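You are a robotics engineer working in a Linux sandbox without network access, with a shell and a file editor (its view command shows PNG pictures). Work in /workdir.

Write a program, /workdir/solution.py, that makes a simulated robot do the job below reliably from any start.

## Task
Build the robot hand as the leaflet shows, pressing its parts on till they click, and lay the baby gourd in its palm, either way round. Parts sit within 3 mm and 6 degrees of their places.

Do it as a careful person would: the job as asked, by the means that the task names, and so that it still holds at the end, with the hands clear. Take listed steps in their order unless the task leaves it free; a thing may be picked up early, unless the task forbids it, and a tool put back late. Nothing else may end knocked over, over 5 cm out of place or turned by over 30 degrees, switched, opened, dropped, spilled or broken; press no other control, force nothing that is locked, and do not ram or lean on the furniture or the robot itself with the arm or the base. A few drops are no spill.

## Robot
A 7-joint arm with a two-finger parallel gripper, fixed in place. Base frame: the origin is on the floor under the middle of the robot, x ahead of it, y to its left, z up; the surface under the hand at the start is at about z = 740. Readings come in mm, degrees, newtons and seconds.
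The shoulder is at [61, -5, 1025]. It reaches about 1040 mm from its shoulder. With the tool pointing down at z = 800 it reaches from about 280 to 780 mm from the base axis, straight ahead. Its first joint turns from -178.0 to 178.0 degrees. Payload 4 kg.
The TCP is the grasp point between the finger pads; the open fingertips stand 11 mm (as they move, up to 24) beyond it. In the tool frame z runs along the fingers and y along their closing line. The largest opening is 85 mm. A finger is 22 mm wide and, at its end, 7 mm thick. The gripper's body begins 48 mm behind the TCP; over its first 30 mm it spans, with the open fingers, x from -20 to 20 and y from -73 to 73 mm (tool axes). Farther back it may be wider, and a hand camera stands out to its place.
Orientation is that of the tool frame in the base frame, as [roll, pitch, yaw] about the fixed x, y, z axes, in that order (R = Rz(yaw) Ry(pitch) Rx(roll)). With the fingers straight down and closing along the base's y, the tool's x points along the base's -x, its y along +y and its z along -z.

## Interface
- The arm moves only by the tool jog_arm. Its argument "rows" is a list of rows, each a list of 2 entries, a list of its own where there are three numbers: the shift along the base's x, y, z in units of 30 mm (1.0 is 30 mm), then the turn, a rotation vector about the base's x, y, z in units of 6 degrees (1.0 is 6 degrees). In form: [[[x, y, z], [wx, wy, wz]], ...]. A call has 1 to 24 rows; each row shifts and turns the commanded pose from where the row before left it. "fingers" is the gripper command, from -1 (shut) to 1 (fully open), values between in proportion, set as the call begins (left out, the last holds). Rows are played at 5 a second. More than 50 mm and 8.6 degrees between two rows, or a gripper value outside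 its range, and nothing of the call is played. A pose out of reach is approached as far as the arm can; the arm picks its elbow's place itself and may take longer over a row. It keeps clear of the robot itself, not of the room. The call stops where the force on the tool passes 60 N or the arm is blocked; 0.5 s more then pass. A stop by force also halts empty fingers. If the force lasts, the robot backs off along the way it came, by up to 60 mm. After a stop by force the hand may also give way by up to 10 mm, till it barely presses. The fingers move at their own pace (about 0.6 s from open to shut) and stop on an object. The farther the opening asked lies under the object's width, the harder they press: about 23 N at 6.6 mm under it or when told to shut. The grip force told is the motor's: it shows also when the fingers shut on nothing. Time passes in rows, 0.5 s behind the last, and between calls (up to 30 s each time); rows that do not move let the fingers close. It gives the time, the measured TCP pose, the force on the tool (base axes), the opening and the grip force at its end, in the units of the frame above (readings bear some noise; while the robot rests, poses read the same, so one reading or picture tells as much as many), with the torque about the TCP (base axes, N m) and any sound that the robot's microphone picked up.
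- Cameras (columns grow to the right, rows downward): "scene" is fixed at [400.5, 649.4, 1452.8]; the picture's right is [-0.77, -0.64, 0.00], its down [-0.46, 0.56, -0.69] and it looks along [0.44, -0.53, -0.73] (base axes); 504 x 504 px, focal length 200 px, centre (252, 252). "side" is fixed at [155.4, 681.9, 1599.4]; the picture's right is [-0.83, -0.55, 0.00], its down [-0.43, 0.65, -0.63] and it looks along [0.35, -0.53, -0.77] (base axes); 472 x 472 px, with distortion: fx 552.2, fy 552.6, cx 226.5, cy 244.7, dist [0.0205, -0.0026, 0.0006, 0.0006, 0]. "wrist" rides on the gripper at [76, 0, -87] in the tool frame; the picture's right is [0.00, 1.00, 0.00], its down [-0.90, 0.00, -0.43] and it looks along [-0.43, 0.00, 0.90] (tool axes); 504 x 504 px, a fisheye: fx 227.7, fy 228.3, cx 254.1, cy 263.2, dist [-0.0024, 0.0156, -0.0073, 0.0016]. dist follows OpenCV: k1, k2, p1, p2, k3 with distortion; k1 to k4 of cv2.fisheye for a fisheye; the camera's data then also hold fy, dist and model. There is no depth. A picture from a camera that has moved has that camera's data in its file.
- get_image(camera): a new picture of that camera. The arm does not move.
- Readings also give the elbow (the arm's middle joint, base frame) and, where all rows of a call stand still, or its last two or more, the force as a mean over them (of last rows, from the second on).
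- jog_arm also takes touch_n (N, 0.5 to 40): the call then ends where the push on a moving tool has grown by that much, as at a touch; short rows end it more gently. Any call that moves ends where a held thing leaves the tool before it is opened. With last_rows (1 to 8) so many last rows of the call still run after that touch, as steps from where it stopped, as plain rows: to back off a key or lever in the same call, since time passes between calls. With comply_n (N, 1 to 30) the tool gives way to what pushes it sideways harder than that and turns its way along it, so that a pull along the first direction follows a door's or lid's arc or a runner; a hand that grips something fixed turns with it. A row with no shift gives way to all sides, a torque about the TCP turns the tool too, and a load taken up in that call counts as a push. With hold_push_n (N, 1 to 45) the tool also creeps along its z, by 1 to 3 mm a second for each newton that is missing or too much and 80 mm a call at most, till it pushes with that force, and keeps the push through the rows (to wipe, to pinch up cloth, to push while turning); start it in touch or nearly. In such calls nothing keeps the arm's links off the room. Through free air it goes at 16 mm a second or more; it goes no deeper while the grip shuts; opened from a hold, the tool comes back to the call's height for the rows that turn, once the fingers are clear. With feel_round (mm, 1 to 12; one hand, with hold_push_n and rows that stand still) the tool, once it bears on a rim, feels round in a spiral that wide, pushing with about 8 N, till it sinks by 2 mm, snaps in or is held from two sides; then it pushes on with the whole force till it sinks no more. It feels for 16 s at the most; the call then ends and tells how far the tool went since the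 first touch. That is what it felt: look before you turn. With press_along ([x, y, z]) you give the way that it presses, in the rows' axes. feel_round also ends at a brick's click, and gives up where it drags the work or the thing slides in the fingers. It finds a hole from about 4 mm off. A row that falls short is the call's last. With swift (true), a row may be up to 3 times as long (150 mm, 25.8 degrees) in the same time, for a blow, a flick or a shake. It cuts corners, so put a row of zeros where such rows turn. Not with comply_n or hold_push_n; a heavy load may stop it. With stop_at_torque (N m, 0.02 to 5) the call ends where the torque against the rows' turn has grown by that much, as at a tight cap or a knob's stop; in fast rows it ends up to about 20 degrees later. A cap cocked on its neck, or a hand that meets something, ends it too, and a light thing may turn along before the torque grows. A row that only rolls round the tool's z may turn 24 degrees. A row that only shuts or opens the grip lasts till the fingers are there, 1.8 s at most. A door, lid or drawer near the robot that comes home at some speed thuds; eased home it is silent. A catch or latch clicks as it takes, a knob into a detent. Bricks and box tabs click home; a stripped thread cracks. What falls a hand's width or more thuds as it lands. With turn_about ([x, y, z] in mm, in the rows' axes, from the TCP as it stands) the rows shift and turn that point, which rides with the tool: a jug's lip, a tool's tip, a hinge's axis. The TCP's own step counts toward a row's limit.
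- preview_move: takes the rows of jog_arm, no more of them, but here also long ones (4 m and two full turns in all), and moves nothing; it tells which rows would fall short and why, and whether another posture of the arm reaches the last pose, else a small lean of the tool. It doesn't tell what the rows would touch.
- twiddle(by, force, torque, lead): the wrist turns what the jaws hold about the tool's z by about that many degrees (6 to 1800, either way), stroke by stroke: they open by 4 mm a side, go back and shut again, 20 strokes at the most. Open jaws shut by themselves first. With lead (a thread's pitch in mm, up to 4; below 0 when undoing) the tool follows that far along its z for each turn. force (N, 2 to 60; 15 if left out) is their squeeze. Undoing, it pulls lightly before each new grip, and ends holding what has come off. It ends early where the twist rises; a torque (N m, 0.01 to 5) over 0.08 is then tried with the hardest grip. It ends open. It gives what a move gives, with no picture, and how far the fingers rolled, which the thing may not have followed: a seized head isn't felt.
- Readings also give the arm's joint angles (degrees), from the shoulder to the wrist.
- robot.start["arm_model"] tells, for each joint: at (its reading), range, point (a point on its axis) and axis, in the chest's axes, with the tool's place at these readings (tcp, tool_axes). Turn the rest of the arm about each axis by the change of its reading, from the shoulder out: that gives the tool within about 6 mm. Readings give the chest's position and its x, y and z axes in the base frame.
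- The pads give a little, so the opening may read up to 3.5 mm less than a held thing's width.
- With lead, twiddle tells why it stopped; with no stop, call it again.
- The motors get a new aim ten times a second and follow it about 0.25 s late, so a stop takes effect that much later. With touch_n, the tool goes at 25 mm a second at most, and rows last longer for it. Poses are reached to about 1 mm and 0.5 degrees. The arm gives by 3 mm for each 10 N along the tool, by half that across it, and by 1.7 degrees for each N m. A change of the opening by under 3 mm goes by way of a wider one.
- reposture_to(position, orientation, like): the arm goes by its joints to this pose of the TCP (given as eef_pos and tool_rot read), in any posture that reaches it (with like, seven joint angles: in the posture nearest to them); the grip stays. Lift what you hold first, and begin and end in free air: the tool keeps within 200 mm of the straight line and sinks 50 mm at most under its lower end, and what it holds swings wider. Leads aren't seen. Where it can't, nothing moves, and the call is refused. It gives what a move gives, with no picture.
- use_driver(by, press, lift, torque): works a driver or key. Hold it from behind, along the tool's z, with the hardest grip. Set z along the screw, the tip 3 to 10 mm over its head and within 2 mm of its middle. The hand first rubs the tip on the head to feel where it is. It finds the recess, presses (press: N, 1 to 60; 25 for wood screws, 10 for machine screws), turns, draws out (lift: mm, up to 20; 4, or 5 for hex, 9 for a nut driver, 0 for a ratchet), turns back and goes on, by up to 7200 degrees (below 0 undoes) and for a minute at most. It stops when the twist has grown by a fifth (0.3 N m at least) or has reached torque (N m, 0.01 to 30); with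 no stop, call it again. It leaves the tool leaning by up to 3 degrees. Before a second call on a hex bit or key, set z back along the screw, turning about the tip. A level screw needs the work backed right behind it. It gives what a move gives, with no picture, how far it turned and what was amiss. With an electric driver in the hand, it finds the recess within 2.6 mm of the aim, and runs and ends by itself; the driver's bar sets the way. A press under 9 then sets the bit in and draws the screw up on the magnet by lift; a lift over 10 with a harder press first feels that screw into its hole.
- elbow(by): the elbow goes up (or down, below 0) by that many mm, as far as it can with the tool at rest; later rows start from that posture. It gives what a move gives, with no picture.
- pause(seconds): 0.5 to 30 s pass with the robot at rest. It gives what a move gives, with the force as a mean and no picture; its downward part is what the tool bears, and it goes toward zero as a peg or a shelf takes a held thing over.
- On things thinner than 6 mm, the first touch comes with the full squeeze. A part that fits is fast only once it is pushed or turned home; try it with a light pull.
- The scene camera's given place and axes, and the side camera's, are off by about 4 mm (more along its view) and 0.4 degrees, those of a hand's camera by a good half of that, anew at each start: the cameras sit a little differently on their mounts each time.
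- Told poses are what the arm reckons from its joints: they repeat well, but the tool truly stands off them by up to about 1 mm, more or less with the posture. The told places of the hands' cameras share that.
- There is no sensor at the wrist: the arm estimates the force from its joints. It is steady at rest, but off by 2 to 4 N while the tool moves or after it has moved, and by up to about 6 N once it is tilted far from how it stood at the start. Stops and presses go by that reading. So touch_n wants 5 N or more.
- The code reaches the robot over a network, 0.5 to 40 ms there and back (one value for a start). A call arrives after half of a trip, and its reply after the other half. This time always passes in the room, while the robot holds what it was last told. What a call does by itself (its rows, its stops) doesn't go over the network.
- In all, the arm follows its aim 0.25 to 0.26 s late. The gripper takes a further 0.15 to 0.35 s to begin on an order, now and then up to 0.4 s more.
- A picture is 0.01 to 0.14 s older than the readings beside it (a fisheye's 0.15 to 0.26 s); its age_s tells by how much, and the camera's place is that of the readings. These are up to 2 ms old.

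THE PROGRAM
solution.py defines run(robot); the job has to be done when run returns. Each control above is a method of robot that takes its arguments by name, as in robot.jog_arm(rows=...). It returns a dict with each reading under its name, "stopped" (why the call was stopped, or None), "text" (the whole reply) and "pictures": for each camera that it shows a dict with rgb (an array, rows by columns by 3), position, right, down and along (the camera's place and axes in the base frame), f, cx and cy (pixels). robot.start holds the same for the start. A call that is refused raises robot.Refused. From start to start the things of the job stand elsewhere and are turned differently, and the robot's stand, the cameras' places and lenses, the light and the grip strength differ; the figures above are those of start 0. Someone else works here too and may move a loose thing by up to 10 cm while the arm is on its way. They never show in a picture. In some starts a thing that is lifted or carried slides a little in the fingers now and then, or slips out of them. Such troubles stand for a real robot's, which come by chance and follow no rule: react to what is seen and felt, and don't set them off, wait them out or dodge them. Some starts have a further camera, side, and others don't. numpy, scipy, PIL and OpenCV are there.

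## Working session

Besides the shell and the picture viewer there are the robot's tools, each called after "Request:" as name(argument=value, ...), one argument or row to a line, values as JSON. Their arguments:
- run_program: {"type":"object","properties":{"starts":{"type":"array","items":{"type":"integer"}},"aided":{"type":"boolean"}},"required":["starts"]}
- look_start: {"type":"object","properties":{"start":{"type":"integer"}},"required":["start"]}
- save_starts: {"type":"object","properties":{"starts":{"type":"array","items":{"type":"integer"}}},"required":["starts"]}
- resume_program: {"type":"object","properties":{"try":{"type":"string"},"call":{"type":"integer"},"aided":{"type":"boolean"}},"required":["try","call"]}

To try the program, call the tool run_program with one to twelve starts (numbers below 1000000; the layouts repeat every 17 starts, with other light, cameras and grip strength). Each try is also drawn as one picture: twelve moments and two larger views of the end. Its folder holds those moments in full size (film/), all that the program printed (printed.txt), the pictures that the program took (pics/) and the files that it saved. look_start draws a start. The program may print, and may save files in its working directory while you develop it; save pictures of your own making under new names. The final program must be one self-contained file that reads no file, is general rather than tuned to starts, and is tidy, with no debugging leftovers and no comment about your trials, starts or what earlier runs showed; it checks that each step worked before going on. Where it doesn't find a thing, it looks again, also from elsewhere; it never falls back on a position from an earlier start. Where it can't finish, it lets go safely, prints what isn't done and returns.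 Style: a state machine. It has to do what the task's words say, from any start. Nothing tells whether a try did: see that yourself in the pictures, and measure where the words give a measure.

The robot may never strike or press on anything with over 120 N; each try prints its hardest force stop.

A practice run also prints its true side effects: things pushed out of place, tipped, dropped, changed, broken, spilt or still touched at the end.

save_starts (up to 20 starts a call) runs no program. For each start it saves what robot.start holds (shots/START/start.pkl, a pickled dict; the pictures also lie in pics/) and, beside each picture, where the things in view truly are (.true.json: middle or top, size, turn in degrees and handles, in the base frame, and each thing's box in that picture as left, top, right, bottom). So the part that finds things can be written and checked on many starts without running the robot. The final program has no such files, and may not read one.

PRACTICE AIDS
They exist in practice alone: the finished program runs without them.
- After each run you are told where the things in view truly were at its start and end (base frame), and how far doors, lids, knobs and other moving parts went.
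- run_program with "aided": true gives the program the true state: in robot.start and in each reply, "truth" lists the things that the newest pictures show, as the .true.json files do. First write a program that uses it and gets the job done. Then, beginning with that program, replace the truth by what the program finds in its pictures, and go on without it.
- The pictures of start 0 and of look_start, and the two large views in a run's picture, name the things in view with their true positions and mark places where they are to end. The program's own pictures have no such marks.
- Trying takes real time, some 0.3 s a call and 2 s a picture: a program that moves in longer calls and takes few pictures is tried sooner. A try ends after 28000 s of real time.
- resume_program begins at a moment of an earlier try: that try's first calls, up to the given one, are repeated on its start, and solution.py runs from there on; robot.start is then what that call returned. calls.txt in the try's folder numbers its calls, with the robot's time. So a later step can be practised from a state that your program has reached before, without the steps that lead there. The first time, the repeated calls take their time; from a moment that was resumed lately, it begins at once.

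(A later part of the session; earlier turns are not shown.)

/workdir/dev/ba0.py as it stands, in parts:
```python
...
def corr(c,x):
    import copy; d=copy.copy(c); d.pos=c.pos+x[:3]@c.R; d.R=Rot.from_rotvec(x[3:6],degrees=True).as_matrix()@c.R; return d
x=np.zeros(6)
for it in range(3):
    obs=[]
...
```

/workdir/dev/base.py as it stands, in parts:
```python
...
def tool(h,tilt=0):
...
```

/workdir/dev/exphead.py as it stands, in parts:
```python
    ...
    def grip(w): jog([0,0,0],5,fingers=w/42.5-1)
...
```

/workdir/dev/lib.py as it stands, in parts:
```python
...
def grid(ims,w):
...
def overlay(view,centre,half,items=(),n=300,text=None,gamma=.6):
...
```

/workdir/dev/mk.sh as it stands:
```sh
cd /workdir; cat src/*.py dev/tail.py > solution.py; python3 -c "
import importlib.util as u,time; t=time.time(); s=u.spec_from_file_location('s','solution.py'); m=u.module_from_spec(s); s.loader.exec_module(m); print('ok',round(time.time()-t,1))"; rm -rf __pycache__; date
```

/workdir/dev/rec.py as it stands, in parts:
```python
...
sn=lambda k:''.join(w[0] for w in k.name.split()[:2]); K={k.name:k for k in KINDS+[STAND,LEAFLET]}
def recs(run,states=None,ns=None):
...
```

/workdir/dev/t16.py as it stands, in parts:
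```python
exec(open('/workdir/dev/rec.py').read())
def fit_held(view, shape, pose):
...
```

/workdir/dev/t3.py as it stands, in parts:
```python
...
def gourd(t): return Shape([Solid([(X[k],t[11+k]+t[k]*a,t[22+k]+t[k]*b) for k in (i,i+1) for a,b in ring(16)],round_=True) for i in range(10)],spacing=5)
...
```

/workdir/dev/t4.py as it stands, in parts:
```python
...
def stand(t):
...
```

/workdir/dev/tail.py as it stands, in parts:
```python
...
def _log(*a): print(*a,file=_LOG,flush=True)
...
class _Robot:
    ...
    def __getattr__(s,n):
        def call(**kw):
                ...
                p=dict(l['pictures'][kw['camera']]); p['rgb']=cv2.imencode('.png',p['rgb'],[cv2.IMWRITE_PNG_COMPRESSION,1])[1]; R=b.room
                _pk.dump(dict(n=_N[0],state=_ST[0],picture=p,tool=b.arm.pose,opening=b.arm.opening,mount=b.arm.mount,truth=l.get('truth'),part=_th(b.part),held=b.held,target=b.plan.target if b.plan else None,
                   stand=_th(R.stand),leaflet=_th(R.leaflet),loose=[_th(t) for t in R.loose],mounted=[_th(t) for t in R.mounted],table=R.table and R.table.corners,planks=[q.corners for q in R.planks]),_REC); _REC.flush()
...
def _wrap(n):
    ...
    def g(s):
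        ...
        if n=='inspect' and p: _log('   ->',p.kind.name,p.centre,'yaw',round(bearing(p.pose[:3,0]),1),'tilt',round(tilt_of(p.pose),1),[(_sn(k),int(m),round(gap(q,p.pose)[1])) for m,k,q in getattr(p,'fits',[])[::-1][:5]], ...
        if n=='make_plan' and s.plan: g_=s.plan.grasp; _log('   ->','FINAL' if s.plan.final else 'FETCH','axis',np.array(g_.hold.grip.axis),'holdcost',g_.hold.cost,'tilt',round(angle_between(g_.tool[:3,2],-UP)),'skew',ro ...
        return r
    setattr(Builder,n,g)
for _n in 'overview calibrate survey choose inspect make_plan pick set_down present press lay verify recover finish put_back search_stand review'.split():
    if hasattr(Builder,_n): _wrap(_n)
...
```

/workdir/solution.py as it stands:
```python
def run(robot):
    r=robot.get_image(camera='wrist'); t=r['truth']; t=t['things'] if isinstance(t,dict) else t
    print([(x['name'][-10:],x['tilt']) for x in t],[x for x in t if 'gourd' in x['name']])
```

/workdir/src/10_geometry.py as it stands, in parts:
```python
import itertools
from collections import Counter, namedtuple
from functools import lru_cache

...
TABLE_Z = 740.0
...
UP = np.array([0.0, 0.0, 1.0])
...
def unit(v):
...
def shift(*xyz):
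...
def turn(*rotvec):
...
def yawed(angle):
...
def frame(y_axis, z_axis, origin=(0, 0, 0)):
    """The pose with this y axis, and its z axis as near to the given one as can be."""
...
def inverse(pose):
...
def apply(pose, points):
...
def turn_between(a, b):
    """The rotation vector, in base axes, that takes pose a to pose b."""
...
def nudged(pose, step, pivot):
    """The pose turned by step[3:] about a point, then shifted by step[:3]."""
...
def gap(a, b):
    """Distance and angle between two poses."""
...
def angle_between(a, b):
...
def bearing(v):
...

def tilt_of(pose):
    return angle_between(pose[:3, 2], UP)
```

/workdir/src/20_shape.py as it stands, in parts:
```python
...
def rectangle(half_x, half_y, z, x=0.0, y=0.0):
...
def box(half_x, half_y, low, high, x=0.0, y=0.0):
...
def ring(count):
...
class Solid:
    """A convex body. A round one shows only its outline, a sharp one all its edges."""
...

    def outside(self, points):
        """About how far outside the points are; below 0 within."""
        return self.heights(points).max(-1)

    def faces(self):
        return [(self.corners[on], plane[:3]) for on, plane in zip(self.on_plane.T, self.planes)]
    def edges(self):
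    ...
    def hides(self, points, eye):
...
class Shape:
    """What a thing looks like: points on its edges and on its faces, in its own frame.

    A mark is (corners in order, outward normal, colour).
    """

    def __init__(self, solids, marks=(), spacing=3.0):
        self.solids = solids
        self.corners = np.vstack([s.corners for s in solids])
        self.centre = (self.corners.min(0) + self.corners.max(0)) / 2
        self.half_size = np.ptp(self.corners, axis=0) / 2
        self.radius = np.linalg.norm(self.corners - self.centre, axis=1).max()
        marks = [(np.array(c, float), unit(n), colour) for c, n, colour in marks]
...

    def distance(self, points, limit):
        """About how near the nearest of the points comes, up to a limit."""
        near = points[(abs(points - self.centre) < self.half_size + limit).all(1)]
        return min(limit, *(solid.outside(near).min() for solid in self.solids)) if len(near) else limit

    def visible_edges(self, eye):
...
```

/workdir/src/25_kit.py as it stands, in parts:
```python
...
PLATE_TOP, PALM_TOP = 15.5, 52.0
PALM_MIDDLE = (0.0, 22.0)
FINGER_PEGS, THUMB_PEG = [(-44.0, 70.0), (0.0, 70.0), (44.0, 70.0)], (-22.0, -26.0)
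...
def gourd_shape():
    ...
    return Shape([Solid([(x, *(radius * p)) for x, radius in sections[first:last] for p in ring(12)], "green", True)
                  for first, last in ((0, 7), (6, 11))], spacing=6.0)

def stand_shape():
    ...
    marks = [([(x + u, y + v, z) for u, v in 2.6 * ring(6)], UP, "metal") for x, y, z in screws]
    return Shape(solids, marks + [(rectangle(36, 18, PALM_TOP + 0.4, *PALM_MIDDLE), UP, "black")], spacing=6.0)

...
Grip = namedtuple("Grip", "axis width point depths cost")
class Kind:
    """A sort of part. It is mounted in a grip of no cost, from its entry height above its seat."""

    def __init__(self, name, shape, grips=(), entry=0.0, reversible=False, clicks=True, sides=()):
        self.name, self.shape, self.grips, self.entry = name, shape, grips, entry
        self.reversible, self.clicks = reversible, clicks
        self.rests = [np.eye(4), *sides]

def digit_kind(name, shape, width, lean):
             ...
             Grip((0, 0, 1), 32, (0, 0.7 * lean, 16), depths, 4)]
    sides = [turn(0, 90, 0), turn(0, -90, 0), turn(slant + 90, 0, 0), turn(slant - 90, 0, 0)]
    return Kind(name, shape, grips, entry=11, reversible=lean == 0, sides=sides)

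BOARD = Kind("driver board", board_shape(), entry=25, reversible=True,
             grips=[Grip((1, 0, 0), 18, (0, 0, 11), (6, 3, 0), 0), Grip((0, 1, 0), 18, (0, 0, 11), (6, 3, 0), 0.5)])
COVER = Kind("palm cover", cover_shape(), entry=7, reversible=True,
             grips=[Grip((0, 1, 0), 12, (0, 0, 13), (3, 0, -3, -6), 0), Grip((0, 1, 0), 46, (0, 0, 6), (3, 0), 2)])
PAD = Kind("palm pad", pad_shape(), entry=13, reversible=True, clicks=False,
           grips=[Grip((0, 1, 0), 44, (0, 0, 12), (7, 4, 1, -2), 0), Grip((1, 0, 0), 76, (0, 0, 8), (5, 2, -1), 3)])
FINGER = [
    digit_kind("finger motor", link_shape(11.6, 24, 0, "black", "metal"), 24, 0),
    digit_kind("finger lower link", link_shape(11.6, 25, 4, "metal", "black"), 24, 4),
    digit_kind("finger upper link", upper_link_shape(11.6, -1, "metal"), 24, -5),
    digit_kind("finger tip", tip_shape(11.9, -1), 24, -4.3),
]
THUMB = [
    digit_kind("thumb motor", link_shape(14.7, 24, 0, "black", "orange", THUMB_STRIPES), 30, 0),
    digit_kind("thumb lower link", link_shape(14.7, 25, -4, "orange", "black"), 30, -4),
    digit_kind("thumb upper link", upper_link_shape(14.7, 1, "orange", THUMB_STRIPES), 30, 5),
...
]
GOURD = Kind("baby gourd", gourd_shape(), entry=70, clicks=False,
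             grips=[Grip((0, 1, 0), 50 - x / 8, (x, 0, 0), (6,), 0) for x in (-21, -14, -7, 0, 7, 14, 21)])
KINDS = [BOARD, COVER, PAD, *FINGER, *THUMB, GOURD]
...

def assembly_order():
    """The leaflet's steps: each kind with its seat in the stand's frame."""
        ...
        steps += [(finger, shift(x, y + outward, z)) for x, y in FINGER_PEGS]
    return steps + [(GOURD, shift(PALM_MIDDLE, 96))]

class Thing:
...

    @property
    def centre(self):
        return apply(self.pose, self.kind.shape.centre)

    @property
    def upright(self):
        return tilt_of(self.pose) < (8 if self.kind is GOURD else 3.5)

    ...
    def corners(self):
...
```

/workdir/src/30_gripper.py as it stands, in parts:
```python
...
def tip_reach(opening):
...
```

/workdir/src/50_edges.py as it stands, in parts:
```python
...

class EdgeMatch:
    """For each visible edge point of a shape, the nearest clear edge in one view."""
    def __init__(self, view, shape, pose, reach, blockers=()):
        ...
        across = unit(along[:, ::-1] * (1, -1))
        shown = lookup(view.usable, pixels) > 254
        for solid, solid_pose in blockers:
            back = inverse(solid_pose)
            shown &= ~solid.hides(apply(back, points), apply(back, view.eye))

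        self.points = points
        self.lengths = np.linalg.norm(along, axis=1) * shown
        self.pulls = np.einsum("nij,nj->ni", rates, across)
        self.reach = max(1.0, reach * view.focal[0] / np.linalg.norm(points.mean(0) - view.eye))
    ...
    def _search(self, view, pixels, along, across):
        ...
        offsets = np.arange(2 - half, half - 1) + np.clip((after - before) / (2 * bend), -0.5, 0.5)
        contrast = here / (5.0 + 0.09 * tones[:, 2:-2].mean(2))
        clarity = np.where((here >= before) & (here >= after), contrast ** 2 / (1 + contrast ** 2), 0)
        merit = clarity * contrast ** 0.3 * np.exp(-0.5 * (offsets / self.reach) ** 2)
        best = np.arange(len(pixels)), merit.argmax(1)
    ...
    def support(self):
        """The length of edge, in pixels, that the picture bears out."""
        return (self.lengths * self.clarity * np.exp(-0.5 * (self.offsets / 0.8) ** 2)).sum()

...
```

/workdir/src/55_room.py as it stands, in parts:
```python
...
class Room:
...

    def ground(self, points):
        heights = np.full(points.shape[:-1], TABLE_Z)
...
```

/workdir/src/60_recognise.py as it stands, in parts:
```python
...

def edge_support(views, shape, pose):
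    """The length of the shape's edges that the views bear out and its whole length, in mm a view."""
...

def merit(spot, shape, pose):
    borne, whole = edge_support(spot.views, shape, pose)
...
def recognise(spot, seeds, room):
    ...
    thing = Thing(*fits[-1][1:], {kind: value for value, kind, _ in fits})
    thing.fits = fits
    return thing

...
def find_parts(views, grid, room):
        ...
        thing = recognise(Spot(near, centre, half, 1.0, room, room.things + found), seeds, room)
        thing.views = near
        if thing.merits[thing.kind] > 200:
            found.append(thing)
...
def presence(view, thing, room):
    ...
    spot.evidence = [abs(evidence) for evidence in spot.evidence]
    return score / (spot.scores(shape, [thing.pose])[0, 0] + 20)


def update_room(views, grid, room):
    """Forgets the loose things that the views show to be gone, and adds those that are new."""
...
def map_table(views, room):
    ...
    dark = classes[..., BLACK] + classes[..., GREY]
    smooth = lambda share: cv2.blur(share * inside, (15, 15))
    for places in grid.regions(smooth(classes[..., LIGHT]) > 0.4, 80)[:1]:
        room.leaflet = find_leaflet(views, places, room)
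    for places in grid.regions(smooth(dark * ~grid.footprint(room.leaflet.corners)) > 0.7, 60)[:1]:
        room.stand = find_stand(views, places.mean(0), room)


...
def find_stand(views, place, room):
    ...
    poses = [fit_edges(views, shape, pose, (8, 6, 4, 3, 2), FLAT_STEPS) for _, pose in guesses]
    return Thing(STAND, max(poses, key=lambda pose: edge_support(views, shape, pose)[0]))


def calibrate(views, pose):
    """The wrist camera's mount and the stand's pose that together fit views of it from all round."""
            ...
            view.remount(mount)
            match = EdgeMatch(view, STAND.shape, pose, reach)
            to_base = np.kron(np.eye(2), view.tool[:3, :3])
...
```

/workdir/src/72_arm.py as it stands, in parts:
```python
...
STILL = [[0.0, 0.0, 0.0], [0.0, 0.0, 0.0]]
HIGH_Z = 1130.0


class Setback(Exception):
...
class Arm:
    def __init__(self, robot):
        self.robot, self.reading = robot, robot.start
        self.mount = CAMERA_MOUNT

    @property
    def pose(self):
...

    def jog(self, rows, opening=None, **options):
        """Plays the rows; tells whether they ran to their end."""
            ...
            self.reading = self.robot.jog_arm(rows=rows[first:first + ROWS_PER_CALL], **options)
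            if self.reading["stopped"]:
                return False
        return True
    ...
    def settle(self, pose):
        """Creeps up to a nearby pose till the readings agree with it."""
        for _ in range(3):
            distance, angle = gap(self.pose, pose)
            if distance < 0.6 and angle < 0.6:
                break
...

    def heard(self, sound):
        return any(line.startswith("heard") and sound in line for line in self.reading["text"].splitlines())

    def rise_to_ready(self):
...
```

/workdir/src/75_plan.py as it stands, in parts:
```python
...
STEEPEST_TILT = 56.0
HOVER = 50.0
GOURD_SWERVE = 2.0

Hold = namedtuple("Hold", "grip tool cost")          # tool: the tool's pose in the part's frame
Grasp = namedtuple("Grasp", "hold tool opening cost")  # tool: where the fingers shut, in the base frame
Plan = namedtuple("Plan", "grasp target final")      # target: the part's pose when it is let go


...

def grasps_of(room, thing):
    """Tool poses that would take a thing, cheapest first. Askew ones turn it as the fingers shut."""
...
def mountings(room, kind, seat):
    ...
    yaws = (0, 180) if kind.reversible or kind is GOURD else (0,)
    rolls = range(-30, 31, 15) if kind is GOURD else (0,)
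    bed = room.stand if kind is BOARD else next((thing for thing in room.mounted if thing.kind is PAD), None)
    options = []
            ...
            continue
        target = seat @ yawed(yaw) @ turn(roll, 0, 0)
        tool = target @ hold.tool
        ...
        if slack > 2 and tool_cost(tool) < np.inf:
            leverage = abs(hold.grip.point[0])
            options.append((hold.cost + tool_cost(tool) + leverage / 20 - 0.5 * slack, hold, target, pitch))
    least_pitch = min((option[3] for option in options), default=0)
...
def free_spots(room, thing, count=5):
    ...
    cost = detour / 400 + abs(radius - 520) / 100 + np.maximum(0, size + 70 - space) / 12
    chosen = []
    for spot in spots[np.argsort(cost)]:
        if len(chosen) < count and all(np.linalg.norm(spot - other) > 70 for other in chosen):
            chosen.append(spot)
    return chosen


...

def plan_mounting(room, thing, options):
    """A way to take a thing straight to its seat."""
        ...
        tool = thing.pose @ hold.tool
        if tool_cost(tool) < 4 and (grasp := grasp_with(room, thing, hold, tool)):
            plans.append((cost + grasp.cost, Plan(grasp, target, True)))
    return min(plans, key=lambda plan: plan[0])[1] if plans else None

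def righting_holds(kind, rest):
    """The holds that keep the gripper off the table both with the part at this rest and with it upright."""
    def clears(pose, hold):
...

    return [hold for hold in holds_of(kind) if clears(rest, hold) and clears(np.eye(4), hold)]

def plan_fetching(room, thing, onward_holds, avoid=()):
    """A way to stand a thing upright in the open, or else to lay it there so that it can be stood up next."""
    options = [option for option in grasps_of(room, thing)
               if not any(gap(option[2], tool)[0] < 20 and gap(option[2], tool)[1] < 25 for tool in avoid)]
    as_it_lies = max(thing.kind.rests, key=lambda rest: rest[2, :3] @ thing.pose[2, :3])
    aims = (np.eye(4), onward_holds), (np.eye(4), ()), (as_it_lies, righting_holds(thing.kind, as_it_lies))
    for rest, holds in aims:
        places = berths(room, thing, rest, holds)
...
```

```bash
cd /workdir && tail -22 runs/008_start0/solution.py | cut -c1-200; cut -c1-200 runs/008_start0/printed.txt | head -24
```

```text
        p=np.array(p,float); R=tool(h); travel(a,p+[0,0,50],R); grip(w); settle(p+[0,0,40],R); a.go(p,R,step=10); rep('at'); grip(0); rep('gripped'); jog([0,0,50],3); shot('held')
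    def place(p,h,w,n,fmax=35):
        R=tool(h); travel(a,p+[0,0,10],R); settle(p,R); rep('above'); shot('above')
        for i in range(n):
            jog([0,0,-1.5]); rep('  down')
            if abs(a.last['ft_force'][2])>fmax: break
        jog([0,0,0],3); rep('still'); shot('in'); grip(w); rep('open'); jog([0,0,40],3); shot('done')
    grip(60); jog([0,0,60],3)
    R=tool(-1.3); travel(a,S(0,22,110),R,zs=850); grip(0)
    jog([0,0,-25],5,touch_n=6); rep('touch')
    for i in range(3): jog([0,0,-7]); rep('press')
    jog([0,0,80],4); rep('up')
    pick([491,505,740+8+24],-151+90,50)
    for mode in ('plain','feel'):
      for dx,dy,da in [(1.5,0,0),(-1.5,0,0),(0,1.5,0),(0,-1.5,0),(3,0,0),(0,3,0),(0,-3,0),(0,0,5),(0,0,10)]:
        R=tool(-1.3+da); p=S(dx+1.2,71.8+dy,52+32+10); travel(a,p+[0,0,5],R,zs=850); settle(p,R); print(mode,dx,dy,da); rep('  above')
        if mode=='plain':
            jog([0,0,-16],8); rep('  pressed')
        else:
            jog([0,0,0],3,hold_push_n=14,feel_round=4); rep('  felt')
        jog([0,0,30],8); rep('  up')
        if a.last['grip_width']<20: return
touch 146.4 [535.8, 59.9, 837.9] [-179.7, 0.1, -1.6] [0.4, 0.8, 2.5] 0.0 18.1 ['stopped in row 5: the force on the tool changed by as much as was asked; the commanded pose now lies on the ro']
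press 147.1 [535.7, 59.9, 837.8] [-179.7, -0.1, -1.6] [-2.8, 0.3, 14.1] 0.0 13.2 []
press 147.9 [535.7, 59.9, 837.8] [-179.7, -0.1, -1.6] [-6.7, -0.3, 27.6] 0.0 13.4 []
press 148.6 [535.7, 59.9, 837.7] [-179.7, -0.2, -1.6] [-10.8, -0.6, 40.7] 0.0 12.8 []
up 149.9 [535.6, 59.8, 897.4] [-179.7, -0.1, -1.6] [-0.3, 0.4, -0.2] 0.0 18.7 []
at 162.4 [490.1, 504.8, 772.1] [-179.9, 0.0, -61.1] [1.1, 2.0, 0.7] 49.6 0.0 []
gripped 164.5 [490.8, 505.2, 772.0] [179.8, 0.0, -61.1] [0.1, 2.2, 0.6] 24.0 22.5 ['mean force: [0.45, 2.07, 0.54]']
plain 1.5 0 0
  above 175.6 [585.2, 56.3, 834.2] [-179.9, -0.2, -1.4] [-0.2, 1.2, 0.7] 24.0 22.4 ['mean force: [-0.25, 1.34, 0.68]']
  pressed 177.7 [584.9, 56.6, 830.1] [-179.8, -0.2, -1.4] [-6.0, 0.4, 21.0] 24.0 22.9 []
  up 179.8 [585.7, 56.2, 848.5] [-179.9, -0.2, -1.4] [0.0, 0.2, 0.3] 24.0 23.1 []
plain -1.5 0 0
  above 185.5 [586.1, 59.6, 833.6] [-179.6, 0.2, -1.4] [-0.7, 0.6, 0.2] 24.0 22.7 ['mean force: [-0.78, 0.63, 0.25]']
  pressed 187.6 [587.2, 59.8, 830.4] [-179.6, 0.0, -1.4] [-5.3, 0.6, 22.6] 24.0 23.2 []
  up 189.8 [586.3, 59.6, 848.4] [-179.6, 0.2, -1.4] [0.3, 1.6, 0.2] 24.0 22.4 []
plain 0 1.5 0
  above 195.5 [586.8, 57.3, 834.3] [179.9, -0.1, -1.0] [-0.2, 0.7, 0.7] 24.0 22.8 ['mean force: [-0.24, 0.73, 0.78]']
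  pressed 197.6 [587.4, 57.8, 830.3] [-180.0, -0.2, -1.0] [-5.3, 0.7, 21.5] 24.0 23.1 []
  up 199.7 [586.6, 57.2, 849.4] [179.9, -0.1, -1.0] [0.4, 1.0, -0.7] 24.0 22.8 []
plain 0 -1.5 0
  above 205.4 [584.0, 57.7, 833.8] [179.9, -0.1, -1.5] [0.5, 0.7, 0.8] 24.0 23.0 ['mean force: [0.49, 0.77, 0.82]']
  pressed 207.6 [583.5, 58.5, 823.0] [180.0, -0.4, -1.5] [-2.5, 0.6, 10.6] 24.0 22.9 ['heard: snap']
  up 209.7 [583.4, 57.8, 848.3] [179.9, -0.1, -1.5] [-0.7, 0.7, -0.3] 24.0 22.8 ['heard: pop']
plain 3 0 0
```

```bash
cd /workdir && export OMP_NUM_THREADS=1 OPENBLAS_NUM_THREADS=1 && python3 - <<'E'
import re,glob,collections
m=collections.defaultdict(list)
for f in glob.glob('/workdir/runs/01[23]_*/log.txt'):
    for l in open(f):
        x=re.search(r'tilt (\S+) (\[\(.*\)\]) loose',l)
        if x:
            fits=eval(x.group(2)); k,b,_=fits[0]
            alt=[v for kk,v,a in fits[1:] if kk!=k or (a>20 and not (k in('fm','tm','db','pc','pp') and a>160))]
            if alt: m[k].append((round(alt[0]/b,2),b))
for k,v in m.items(): print(k,len(v),'min merit',min(b for a,b in v),[a for a,b in sorted(v)[::-1][:10]])
E
cat > dev/t17.py <<'E'
exec(open('/workdir/dev/rec.py').read())
import collections
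res=collections.defaultdict(list)
def blk(room,th): return [(s,t.pose) for t in [room.stand]+room.mounted if t is not th and np.linalg.norm(t.centre-th.centre)<t.kind.shape.radius+th.kind.shape.radius+40 and t.centre[2]>th.centre[2]-10 for s in t.kind.shape.solids]
def chk(view,shape,pose):
    p=fit_edges([view],shape,pose,(1.5,1,0.8),FLAT_STEPS); b,w=edge_support([view],shape,p); return b/max(w,1),*gap(p,pose)
for run in sys.argv[1:]:
    prev=None
    for r in recs(run,'verify'):
        k=r['part'].kind; T=r['target']
        res[sn(k)].append([*chk(r['view'],k.shape,T),chk(r['view'],k.shape,T@yawed(180))[0],chk(r['view'],k.shape,shift(0,0,-6.6)@T)[0],chk(prev['view'],k.shape,T)[0] if prev else 0]); prev=r
for k,v in res.items():
    v=np.array(v); print(k,'min',v[:,0].min().round(2),'mean',v[:,0].mean().round(2),'gap',v[:,1:3].max(0),'flip/own',(v[:,3]/v[:,0]).max().round(2),'low/own',(v[:,4]/v[:,0]).max().round(2),'absent',v[:,5].max().round(2))
E
python3 dev/t17.py 012_start0 012_start5 013_start{1,2,3,10,11,14,15,16}
```

```text
db 12 min merit 1923 [0.26, 0.19, 0.18, 0.17, 0.16, 0.15, 0.14, 0.14, 0.12, 0.1]
pc 15 min merit 3776 [0.77, 0.75, 0.71, 0.7, 0.7, 0.7, 0.7, 0.69, 0.69, 0.66]
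pp 19 min merit 3958 [0.79, 0.76, 0.75, 0.74, 0.73, 0.72, 0.71, 0.71, 0.71, 0.71]
tm 11 min merit 895 [0.77, 0.72, 0.7, 0.7, 0.68, 0.67, 0.66, 0.65, 0.65, 0.64]
fm 37 min merit 738 [0.84, 0.8, 0.8, 0.79, 0.78, 0.77, 0.77, 0.77, 0.77, 0.77]
tl 13 min merit 1262 [0.8, 0.79, 0.78, 0.78, 0.78, 0.77, 0.76, 0.75, 0.75, 0.74]
fl 40 min merit 805 [0.99, 0.96, 0.96, 0.95, 0.95, 0.95, 0.95, 0.95, 0.94, 0.94]
tu 12 min merit 1027 [0.72, 0.7, 0.69, 0.68, 0.68, 0.67, 0.66, 0.66, 0.65, 0.65]
fu 52 min merit 530 [0.85, 0.82, 0.81, 0.81, 0.8, 0.78, 0.77, 0.77, 0.77, 0.77]
tt 7 min merit 1004 [0.79, 0.76, 0.74, 0.73, 0.72, 0.72, 0.71]
ft 25 min merit 726 [0.87, 0.86, 0.85, 0.85, 0.82, 0.82, 0.82, 0.79, 0.79, 0.79]
bg 7 min merit 7685 [0.89, 0.89, 0.88, 0.88, 0.87, 0.87, 0.86]
db min 0.46 mean 0.5 gap [0.58 0.6 ] flip/own 1.0 low/own 0.62 absent 0.0
pc min 0.67 mean 0.74 gap [1.27 0.55] flip/own 1.0 low/own 0.74 absent 0.17
pp min 0.72 mean 0.78 gap [0.9  0.71] flip/own 1.0 low/own 0.62 absent 0.18
tm min 0.67 mean 0.71 gap [0.39 1.32] flip/own 1.0 low/own 0.57 absent 0.19
fm min 0.55 mean 0.63 gap [1.08 1.69] flip/own 1.0 low/own 0.77 absent 0.25
tl min 0.7 mean 0.78 gap [1.41 1.03] flip/own 0.67 low/own 0.51 absent 0.0
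fl min 0.64 mean 0.77 gap [1.21 1.12] flip/own 0.96 low/own 0.51 absent 0.33
tu min 0.53 mean 0.58 gap [0.67 0.96] flip/own 0.75 low/own 0.8 absent 0.26
fu min 0.6 mean 0.64 gap [1.12 1.79] flip/own 0.6 low/own 0.6 absent 0.43
tt min 0.54 mean 0.64 gap [0.62 1.02] flip/own 0.67 low/own 0.87 absent 0.0
ft min 0.78 mean 0.82 gap [1.42 2.13] flip/own 0.66 low/own 0.72 absent 0.43
bg min 0.38 mean 0.48 gap [1.73 1.66] flip/own 0.48 low/own 0.53 absent 0.2
```

```bash
cd /workdir && export OMP_NUM_THREADS=1 OPENBLAS_NUM_THREADS=1 && python3 - <<'E'
exec(open('/workdir/dev/rec.py').read())
import re
c=[]
for f in glob.glob('/workdir/runs/01[23]_*/log.txt'):
    n=0
    for l in open(f):
        if ' pic ' in l: n=int(l.split()[-1])
        x=re.search(r'tilt (\S+) (\[\(.*\)\]) loose',l)
        if x:
            fits=eval(x.group(2)); k,b,_=fits[0]
            alt=[v for kk,v,a in fits[1:] if a>20]
            if k=='fl': c.append((alt[0]/b,f.split('/')[-2],n,l.strip()))
c.sort(reverse=True); ims=[]
for a,run,n,l in c[:3]:
    print(run,n,l[:150]); rs=list(recs(run,ns=range(n-2,n+3))); P=rs[3]['part'].pose
    for r in rs[:4]: ims.append(overlay(r['view'],rs[3]['part'].centre,30,[(FINGER[1].shape,P)],n=240,gamma=.9))
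    r=rs[4]; ims.append(overlay(r['view'],apply(r['tool'],[0,0,15]),30,[(FINGER[1].shape,r['tool']@r['held'])] if r['held'] is not None else [],n=240,gamma=.9))
cv2.imwrite('/tmp/a.png',grid(ims,5))
E
```

```text
013_start11 103 -> finger lower link [422.7 370.5 765.6] yaw 121.9 tilt 4.2 [('fl', 899, 0), ('fl', 887, 180), ('fl', 766, 91), ('fl', 749, 89), ('fl', 606, 133)] loo
013_start10 84 -> finger lower link [413.4 -49.3 755.9] yaw 77.1 tilt 0.0 [('fl', 838, 0), ('fl', 805, 180), ('fl', 698, 89), ('fl', 696, 90), ('fl', 564, 103)] loos
013_start10 88 -> finger lower link [559.4 160.4 764.9] yaw 0.6 tilt 0.0 [('fl', 942, 0), ('fl', 901, 180), ('fl', 760, 89), ('fl', 732, 91), ('fl', 667, 97)] loose 
```

View /tmp/a.png

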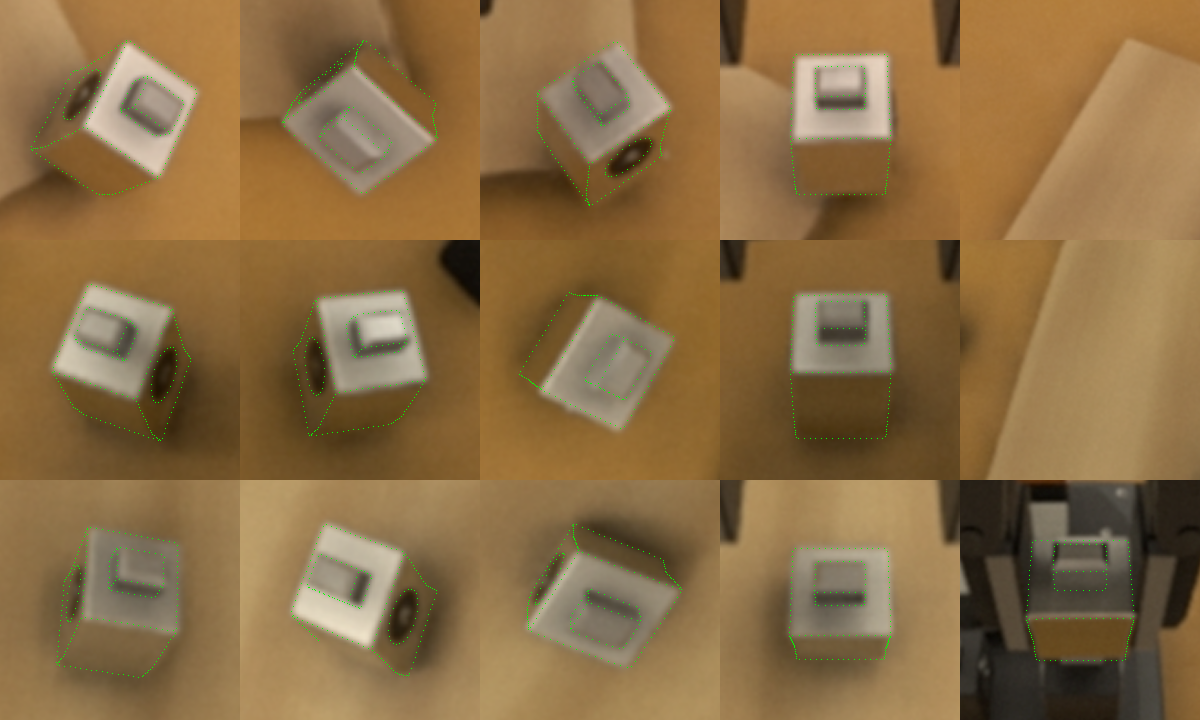

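```bash
cd /workdir && export OMP_NUM_THREADS=1 OPENBLAS_NUM_THREADS=1 && python3 - <<'E'
def sub(p,*pairs):
    s=open(p).read()
    for a,b in pairs:
        assert s.count(a)==1,(p,a,s.count(a)); s=s.replace(a,b)
    open(p,'w').write(s)
sub('src/20_shape.py',
('''    A mark is (corners in order, outward normal, colour).
''','''    A mark is (corners in order, outward normal, colour). The hollow is a solid that is cut out
    of the others, and fuzz is how far the real outline may stray from theirs.
'''),
('''marks=(), spacing=3.0):
        self.solids = solids
''','''marks=(), spacing=3.0, hollow=None, fuzz=0.8):
        self.solids, self.hollow, self.fuzz = solids, hollow, fuzz
'''),
('''    def distance(self, points, limit):''','''    def outside(self, points):
        distances = np.min([solid.outside(points) for solid in self.solids], 0)
        return np.maximum(distances, -self.hollow.outside(points)) if self.hollow else distances

    def distance(self, points, limit):'''),
('''min(limit, *(solid.outside(near).min() for solid in self.solids)) if len(near) else limit''','''self.outside(near).min(initial=limit) if len(near) else limit'''))
sub('src/25_kit.py',
("((0, 7), (6, 11))], spacing=6.0)","((0, 7), (6, 11))], spacing=6.0, fuzz=1.8)"),
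('''    return Shape(solids, marks + [(rectangle(36, 18, PALM_TOP + 0.4, *PALM_MIDDLE), UP, "black")], spacing=6.0)''',
'''    marks += [(rectangle(36, 18, PALM_TOP + 0.4, *PALM_MIDDLE), UP, "black")]
    return Shape(solids, marks, spacing=6.0, hollow=Solid(box(36, 18, 30, 100, *PALM_MIDDLE)))'''),
('''grips=[Grip((0, 1, 0), 50 - x / 8, (x, 0, 0), (6,), 0) for x in (-21, -14, -7, 0, 7, 14, 21)])''',
'''grips=[Grip(turn(roll, 0, 0)[:3, 1], 49 - x / 8, (x, 0, 0), (5,), 0)
                    for roll in (-25, 0, 25) for x in (-22, 0, 22)])'''),
("shift(PALM_MIDDLE, 96)","shift(PALM_MIDDLE, 95.5)"))
sub('src/50_edges.py',
('''        shown = lookup(view.usable, pixels) > 254
        for solid, solid_pose in blockers:
            back = inverse(solid_pose)
            shown &= ~solid.hides(apply(back, points), apply(back, view.eye))

        self.points = points
''','''        shown = (lookup(view.usable, pixels) > 254) & ~hidden_by(blockers, points, view.eye)

        self.points, self.fuzz = points, shape.fuzz
'''),
("(self.offsets / 0.8) ** 2","(self.offsets / self.fuzz) ** 2"),
('''class EdgeMatch:''','''def hidden_by(things, points, eye):
    hidden = np.zeros(len(points), bool)
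    for thing in things:
        to_thing, back = thing.centre - eye, inverse(thing.pose)
        near = np.linalg.norm(np.cross(unit(points - eye), to_thing), axis=1) < thing.kind.shape.radius
        for solid in thing.kind.shape.solids if near.any() else ():
            hidden[near] |= solid.hides(apply(back, points[near]), apply(back, eye))
    return hidden


def clarity_of(slope, tone):
    """How surely a step of colour over two pixels is an edge, from 0 to 1."""
    return slope ** 2 / (slope ** 2 + (5.0 + 0.09 * tone) ** 2)


class EdgeMatch:'''),
('''        contrast = here / (5.0 + 0.09 * tones[:, 2:-2].mean(2))
        clarity = np.where((here >= before) & (here >= after), contrast ** 2 / (1 + contrast ** 2), 0)
        merit = clarity * contrast ** 0.3 * np.exp''','''        clarity = clarity_of(here, tones[:, 2:-2].mean(2)) * (here >= before) * (here >= after)
        merit = clarity * (clarity / (1 - clarity)) ** 0.15 * np.exp'''))
s=open('src/60_recognise.py').read()
a=s.index('def edge_support'); b=s.index('def merit(')
s=s[:a]+s[b:]
s=s.replace("return score / (spot.scores(shape, [thing.pose])[0, 0] + 20)","return (score + 20) / (spot.scores(shape, [thing.pose])[0, 0] + 20)")
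open('src/60_recognise.py','w').write(s)
open('src/50_edges.py','a').write('''def edge_support(views, shape, pose, blockers=()):
    """The length of the shape's edges that the views bear out and its whole length, in mm a view."""
    matches = [EdgeMatch(view, shape, pose, shape.fuzz, blockers) for view in views]
    scales = [np.linalg.norm(pose[:3, 3] - view.eye) / view.focal[0] for view in views]
    return np.mean([(m.support() * scale, m.lengths.sum() * scale) for m, scale in zip(matches, scales)], 0)


def edge_share(views, shape, pose, blockers=()):
    borne, whole = edge_support(views, shape, pose, blockers)
    return borne / (whole + 1)


def is_in_place(views, thing, blockers, distance=2.5, angle=5.0):
    """Whether the views show an upright thing within so many mm and degrees of its believed pose."""
    shape = thing.kind.shape
    pose = fit_edges(views, shape, thing.pose, shape.fuzz * np.array([2.5, 2, 1.3, 1]), FLAT_STEPS, blockers)
    return edge_share(views, shape, pose, blockers) > 0.45 and np.less(gap(pose, thing.pose), (distance, angle)).all()


def fit_held(view, shape, pose):
    """A held part's pose; it differs from the given one only if the part has clearly slid or swung."""
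    hinge, pivot = view.tool[:3, 1], apply(pose, shape.centre)
    freedom = np.zeros((6, 2))
    freedom[:3, 0], freedom[3:, 1] = unit(hinge * hinge[2] - UP), hinge

    def change(fit):
        return np.linalg.norm(apply(fit, shape.centre) - pivot), gap(fit, pose)[1]

    def credit(fit):
        borne, whole = edge_support([view], shape, fit)
        return borne / np.sqrt(whole + 1) / (1 + 0.06 * np.sqrt(sum(change(fit))))

    starts = itertools.product(range(-3, 19, 3), range(-30, 31, 10))
    best = max((fit_edges([view], shape, nudged(pose, freedom @ start, pivot), (1.5, 1, 0.7), freedom)
                for start in starts), key=credit)
    return best if np.greater(change(best), (2.5, 7)).any() else pose


''')
E
cat > dev/t16.py <<'E'
exec(open('/workdir/dev/rec.py').read())
import collections
sh=collections.defaultdict(list); st=[]; fl=[]; out=[]
for run in sys.argv[1:]:
    for r in recs(run,'present'):
        k=r['part'].kind; v=r['view']; P=r['tool']@r['held']; Q=fit_held(v,k.shape,P); s=edge_share([v],k.shape,Q); sh[sn(k)].append(s)
        def rep(P,Q): return f'z{(apply(Q,k.shape.centre)-apply(P,k.shape.centre))[2]:.0f} p{turn_between(P,Q)@v.tool[:3,1]:.0f}'
        if Q is not P: out.append(f'{run[-2:]}/{r["n"]} {sn(k)} {rep(P,Q)}')
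        if k is FINGER[1]:
            F=P@shift(0,8,0)@yawed(180); fl.append(rep(F,fit_held(v,k.shape,F)))
        room=r['room']; bl=room.mounted+[Thing(k,Q)]; p=fit_edges([v],STAND.shape,room.stand.pose,(2,1.6,1,.8),FLAT_STEPS,bl); st.append((edge_share([v],STAND.shape,p,bl),*gap(p,room.stand.pose),edge_share([v],STAND.shape,fit_edges([v],STAND.shape,shift(0,20,0)@room.stand.pose,(2,1.6,1,.8),FLAT_STEPS,bl),bl)))
print(out); print(fl); st=np.array(st); print(np.percentile(st,[0,5,50,95,100],axis=0))
E
(python3 dev/t16.py 012_start0 012_start5 013_start1 013_start2 013_start3 > /tmp/a.txt &  python3 dev/t16.py 013_start10 013_start11 013_start14 013_start15 013_start16 > /tmp/b.txt; wait); cat /tmp/a.txt /tmp/b.txt
```

```text
['t0/157 bg z-6 p-1', 't5/55 tm z5 p-11', 't5/159 bg z-8 p-4', 't1/33 db z1 p7', 't1/39 pc z3 p-1', 't1/193 bg z-6 p-3', 't2/131 fu z-4 p-1', 't2/132 fu z-4 p-1', 't2/133 fu z-3 p-1', 't2/134 fu z-5 p2', 't2/135 fu z-3 p-1', 't2/136 fu z-3 p-2', 't2/137 fu z-3 p-2', 't3/178 bg z-5 p-4']
['z0 p0', 'z0 p0', 'z0 p0', 'z0 p0', 'z0 p0', 'z-9 p23', 'z0 p0', 'z0 p0', 'z0 p0', 'z-1 p7', 'z0 p0', 'z0 p0', 'z0 p0', 'z0 p0', 'z0 p0']
[[0.43 0.05 0.   0.06]
 [0.46 0.11 0.01 0.12]
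 [0.58 0.44 0.07 0.26]
 [0.79 0.93 0.29 0.38]
 [0.82 1.25 0.51 0.39]]
['11/165 ft z1 p-23', '14/140 ft z3 p10', '14/152 bg z-3 p-0', '15/106 fl z-17 p-18', '15/107 fl z-16 p-6', '15/108 fl z-17 p0', '15/109 fl z-13 p1', '15/110 fl z-12 p0', '15/111 fl z-12 p1', '15/112 fl z-12 p1', '16/167 bg z-3 p0']
['z0 p0', 'z0 p0', 'z0 p0', 'z0 p0', 'z4 p-10', 'z0 p0', 'z0 p0', 'z0 p0', 'z0 p0', 'z0 p0', 'z-16 p-27', 'z-7 p-20', 'z-7 p-14', 'z-6 p-21', 'z-6 p-21', 'z-5 p-21', 'z-5 p-21', 'z0 p0', 'z0 p0', 'z0 p0']
[[0.41 0.02 0.   0.12]
 [0.46 0.18 0.01 0.16]
 [0.57 0.51 0.08 0.23]
 [0.79 1.39 0.41 0.33]
 [0.83 1.78 0.63 0.4 ]]
```

```bash
cd /workdir && export OMP_NUM_THREADS=1 OPENBLAS_NUM_THREADS=1 && cat > dev/t16.py <<'E'
exec(open('/workdir/dev/rec.py').read())
o={'present':[],'verify':[]}
for run in sys.argv[1:]:
    for r in recs(run,'present verify'):
        k=r['part'].kind; v=r['view']; P=r['tool']@r['held'] if r['state']=='present' else r['target']
        if k is FINGER[1] and r['n'] not in range(106,113):
            P=fit_edges([v],k.shape,P,(1.5,1,.8),FLAT_STEPS); F=P@shift(0,8,0)@yawed(180)
            m=[edge_support([v],k.shape,p)@[1,-.3] for p in (P,F)]; o[r['state']].append(round(m[0]-m[1]))
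print(o)
E
python3 dev/t16.py 012_start0 012_start5 013_start{1,2,3,10,11,14,15,16}
```

```text
{'present': [17, 17, 9, 20, 16, 15, 12, 17, 14, 13, 19, 13, 8, 11, 7, 11, 9, 10, 7, 19, 17, 8, 13, 17, 12], 'verify': [9, 9, 15, 9, 6, 31, 11, 12, 11, 10, 11, 9, 9, 11, 8, 8, 14, 13, 12, 9, 10, 13, 16, 33, 14]}
```

```bash
cd /workdir && export OMP_NUM_THREADS=1 OPENBLAS_NUM_THREADS=1 && cat > dev/sub.py <<'E'
def sub(p,*pairs):
    s=open('/workdir/'+p).read()
    for a,b in pairs:
        assert s.count(a)==1,(p,a,s.count(a)); s=s.replace(a,b)
    open('/workdir/'+p,'w').write(s)
def between(p,a,b,new):
    s=open('/workdir/'+p).read(); i=s.index(a); j=s.index(b,i) if b else len(s)
    open('/workdir/'+p,'w').write(s[:i]+new+s[j:])
E
cat > src/65_fallen.py <<'E'
# ---------------------------------------------------------------------------
# Finding a part that has fallen onto the stand, where its colours don't stand out
# ---------------------------------------------------------------------------

EDGE_WAYS = 6


def without_known_edges(view, things):
    masked = copy.copy(view)
    masked.usable = view.usable.copy()
    for thing in things:
        shape = thing.kind.shape
        seen = shape.visible_edges(apply(inverse(thing.pose), view.eye))
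        others = [other for other in things if other is not thing]
        seen = seen[~hidden_by(others, apply(thing.pose, shape.edge_points[seen]) + UP, view.eye)]
        ends = shape.edge_points[seen, None] + shape.edge_spans[seen, None] * [[-0.5], [0.5]]
        cv2.polylines(masked.usable, list(view.project(apply(thing.pose, ends)).round().astype(np.int32)), False, 0, 3)
    return masked


def edge_layers(view):
    """How clear an edge each pixel has, for each of the ways in which an edge may run."""
    right, down = (cv2.Sobel(view.tones, -1, *order, ksize=1) for order in ((1, 0), (0, 1)))
    angles = np.arange(EDGE_WAYS) * np.pi / EDGE_WAYS
    slopes = np.array([np.linalg.norm(down * np.cos(angle) - right * np.sin(angle), axis=2) for angle in angles])
    steepest = slopes.max(0) + 1e-3
    crests = steepest > 0.8 * cv2.dilate(steepest, None)
    return np.float32(clarity_of(steepest, view.tones.mean(2)) * crests * (view.usable > 0) * (slopes / steepest) ** 4)


def edgy_places(views, layers, shape, room, count=6):
    """The places on and round the stand at which the views show the most edges."""
    ticks = np.mgrid[-108:109:4, -116:117:4, 8:110:4].reshape(3, -1).T
    places = apply(room.stand.pose, ticks)
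    space = np.min([places[:, 2] - TABLE_Z] + [thing.kind.shape.outside(apply(inverse(thing.pose), places))
                                               for thing in room.things], 0)
    places = places[abs(space - shape.half_size.min() - 2) < 5]
    votes = seen = 0
    for view, layer in zip(views, layers):
        width = 0.5 * shape.radius * view.focal[0] / np.linalg.norm(room.stand.centre - view.eye)
        shown = view.shows(places) & ~hidden_by(room.things, places, view.eye)
        votes = votes + shown * np.sqrt(lookup(cv2.GaussianBlur(layer.max(0) ** 2, None, width), view.project(places)))
        seen = seen + shown
    return spread_out(places[np.argsort(-votes / (seen + 1))], 0.7 * shape.radius, count)


def poses_on_edges(views, layers, shape, place, room, count=5):
    """The poses near a place, turned any way, whose edges fall best on those of the views."""
    turns = Rotation.random(3000, 0).as_matrix()
    steps = 0.18 * shape.radius * np.mgrid[-1.5:2, -1.5:2, -1:2].reshape(3, -1).T
    some = slice(None, None, len(shape.edge_points) // 120 + 1)
    scores = np.zeros((len(turns), len(steps)))
    for view, layer in zip(views, layers):
        if hidden_by(room.things, place[None], view.eye)[0]:
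            continue
        sights = (view.eye - place) @ turns
        left, right = sights @ shape.edge_left[some].T > 0, sights @ shape.edge_right[some].T > 0
        turn_ids, edge_ids = np.nonzero(np.where(shape.edge_sharp[some], left | right, left ^ right))
        to_pixels = ((view.project(place + np.eye(3)) - view.project(place)).T @ turns)[turn_ids]
        points, spans = (np.einsum("nij,nj->ni", to_pixels, vectors[some][edge_ids])
                         for vectors in (shape.edge_points - shape.centre, shape.edge_spans))
        ways = np.rint(np.arctan2(spans[:, 1], spans[:, 0]) * EDGE_WAYS / np.pi).astype(int) % EDGE_WAYS
        strides, lengths = (1, layer.shape[2]), np.linalg.norm(spans, axis=1)
        index = ways * layer[0].size + np.rint(points).astype(int) @ strides
        for k, offset in enumerate(np.rint(view.project(place + steps)).astype(int) @ strides):
            scores[:, k] += np.bincount(turn_ids, lengths * (layer.take(index + offset, mode="clip") - 0.15), len(turns))
    poses = []
    for i in np.argsort(-scores.max(1))[:count]:
        poses.append(frame(turns[i, :, 1], turns[i, :, 2], place + steps[scores[i].argmax()]) @ shift(-shape.centre))
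    return poses


def find_fallen(views, kind, room):
    """A part of this kind that lies on or against the stand, if the views show one."""
    shape, blockers = kind.shape, [room.stand, *room.mounted]
    masked = [without_known_edges(view, room.things) for view in views]
    layers = [edge_layers(view) for view in masked]
    widened = [ndimage.gaussian_filter(ndimage.maximum_filter(layer, (1, size, size)), (0, size / 3, size / 3))
               for layer in layers for size in [2 * round(shape.radius / 14) + 1]]
    fits = []
    for place in edgy_places(views, layers, shape, room):
        for pose in poses_on_edges(views, widened, shape, place, room):
            pose = fit_edges(masked, shape, pose, np.geomspace(shape.radius / 7, shape.fuzz, 7), blockers=blockers)
            borne, whole = edge_support(masked, shape, pose, blockers)
            if room.clearance(apply(pose, shape.skin)) > -3:
                fits.append((borne / (whole + shape.radius / 2), pose))
    share, pose = max(fits, key=lambda fit: fit[0], default=(0, None))
    find_fallen.fits = fits
    return Thing(kind, pose, {kind: share}) if share > 0.3 else None


E
python3 - <<'E'
exec(open('dev/sub.py').read())
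sub('src/10_geometry.py',("import itertools\n","import copy\nimport itertools\n"),
('''def tilt_of(pose):''','''def spread_out(places, distance, count):
    """The first so many of the places that keep a distance from each other."""
    chosen = []
    while len(places) and len(chosen) < count:
        chosen.append(places[0])
        places = places[np.linalg.norm(places - places[0], axis=1) > distance]
    return chosen


def tilt_of(pose):'''))
between('src/25_kit.py','def assembly_order','    @property\n    def centre','''# A seat is a pose in the stand's frame. Parts that stand on one another have the same pile.
Step = namedtuple("Step", "kind seat pile")


def leaflet_steps():
    steps = [Step(kind, shift(PALM_MIDDLE, z), PALM_MIDDLE) for kind, z in ((BOARD, 30.5), (COVER, 48), (PAD, 56))]
    for finger, thumb, outward, z in zip(FINGER, THUMB, (0, 0, 4, -1), (52, 76, 101, 124)):
        steps += [Step(thumb, shift(THUMB_PEG, z) @ shift(0, -outward, 0), THUMB_PEG)]
        steps += [Step(finger, shift(peg, z) @ shift(0, outward, 0), peg) for peg in FINGER_PEGS]
    return steps + [Step(GOURD, shift(PALM_MIDDLE, 95.5), PALM_MIDDLE)]


STEPS = leaflet_steps()


class Thing:
    """Something at a pose. Merits tell how well each kind explained the pictures of it."""

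    def __init__(self, kind, pose, merits=None, step=None):
        self.kind, self.pose, self.merits, self.step = kind, pose, merits or {}, step
        self.inspected = False
        self.certain = False    # no other kind or pose explained the pictures nearly as well

''')
sub('src/50_edges.py',('''    return best if np.greater(change(best), (2.5, 7)).any() else pose
''','''    return best if np.greater(change(best), (3.3 * shape.fuzz, 7)).any() else pose


def is_back_to_front(view, shape, pose):
    """Whether a view bears out a leaning part better when that is turned about its top."""
    top = shape.corners[shape.corners[:, 2] == shape.corners[:, 2].max()].mean(0)
    pose = fit_edges([view], shape, pose, (1.5, 1, 0.8), FLAT_STEPS)
    turned = pose @ shift(top) @ yawed(180) @ shift(-top)
    return (edge_support([view], shape, turned) - edge_support([view], shape, pose)) @ (1, -0.3) > 3
'''))
sub('src/55_room.py',('''    def ground(self, points):''','''    def place_stand(self, pose):
        """Sets the stand's pose; what is mounted on it goes along."""
        motion = pose @ inverse(self.stand.pose) if self.stand else np.eye(4)
        self.stand = Thing(STAND, pose)
        for thing in self.mounted:
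            thing.pose = motion @ thing.pose

    def ground(self, points):'''))
sub('src/60_recognise.py',('''    thing.fits = fits
''','''    thing.certain = not any(value > 0.97 * fits[-1][0] for value, kind, pose in fits
                            if kind is not thing.kind or (gap(pose, thing.pose)[1] > 45 and not kind.reversible))
    recognise.fits = fits; thing.fits = fits
'''),("        thing.views = near\n",""),
('''    smooth = lambda share: cv2.blur(share * inside, (15, 15))
    for places in grid.regions(smooth(classes[..., LIGHT]) > 0.4, 80)[:1]:
        room.leaflet = find_leaflet(views, places, room)
    for places in grid.regions(smooth(dark * ~grid.footprint(room.leaflet.corners)) > 0.7, 60)[:1]:
        room.stand = find_stand(views, places.mean(0), room)
''','''    for places in grid.regions(cv2.blur(classes[..., LIGHT] * inside, (15, 15)) > 0.4, 80)[:1]:
        room.leaflet = find_leaflet(views, places, room)
        inside &= ~grid.footprint(room.leaflet.corners)
    for places in grid.regions(cv2.blur(dark * inside, (25, 25)) > 0.55, 40)[:1]:
        room.place_stand(find_stand(views, places.mean(0), room))
'''),
("    return Thing(STAND, max(poses, key=lambda pose: edge_support(views, shape, pose)[0]))","    return max(poses, key=lambda pose: edge_support(views, shape, pose)[0])"))
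sub('src/72_arm.py',('''        self.mount = CAMERA_MOUNT
''','''        self.mount = CAMERA_MOUNT
        self.sounds = []
'''),
('''            if self.reading["stopped"]:
''','''            self.sounds += re.findall(r"snap|pop", " ".join(re.findall(r"heard:.*", self.reading["text"])))
            if self.reading["stopped"]:
'''),
('''    def heard(self, sound):
        return any(line.startswith("heard") and sound in line for line in self.reading["text"].splitlines())
''','''    def ease_off(self):
        """Gives way to the force on the tool, so that the arm doesn't spring when the fingers open."""
        if np.linalg.norm(self.force) > 5:
            self.follow([shift(self.force / STIFFNESS) @ self.pose], rest=1)
'''),
('''HIGH_Z = 1130.0
''','''HIGH_Z = 1130.0
STIFFNESS = np.array([6.0, 6.0, 2.5])
'''),
('''    def jog(self''','''    @property
    def is_twisted(self):
        """Whether the arm has strayed from the posture that the plans count on."""
        joints = self.reading["joint angles"]
        return abs(joints[2]) > 100 or abs(joints[4]) > 120

    def jog(self'''),
('''        for _ in range(3):
            distance, angle = gap(self.pose, pose)
            if distance < 0.6 and angle < 0.6:''','''        for _ in range(3):
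            error = (pose - self.pose)[:3, 3] * (1, 1, 0.5)
            if np.linalg.norm(error) < 0.7 and gap(self.pose, pose)[1] < 0.8:'''))
sub('src/10_geometry.py',("import itertools\n","import itertools\nimport re\n"))
sub('src/75_plan.py',("rolls = range(-30, 31, 15) if","rolls = (0, -5, 5, -10, 10, -30, 30) if"),
("    bed = room.stand if kind is BOARD else next(","    bed = next("),
("seat @ yawed(yaw) @ turn(roll, 0, 0)","seat @ yawed(yaw) @ kind.rests[0] @ turn(roll, 0, 0)"),
('''            leverage = abs(hold.grip.point[0])
            options.append((hold.cost + tool_cost(tool) + leverage / 20 - 0.5 * slack, hold, target, pitch))''','''            options.append((hold.cost + tool_cost(tool) + abs(roll) / 8 - 0.6 * slack, hold, target, pitch))'''),
('''    chosen = []
    for spot in spots[np.argsort(cost)]:
        if len(chosen) < count and all(np.linalg.norm(spot - other) > 70 for other in chosen):
            chosen.append(spot)
    return chosen
''','''    return spread_out(spots[np.argsort(cost)], 70, count)
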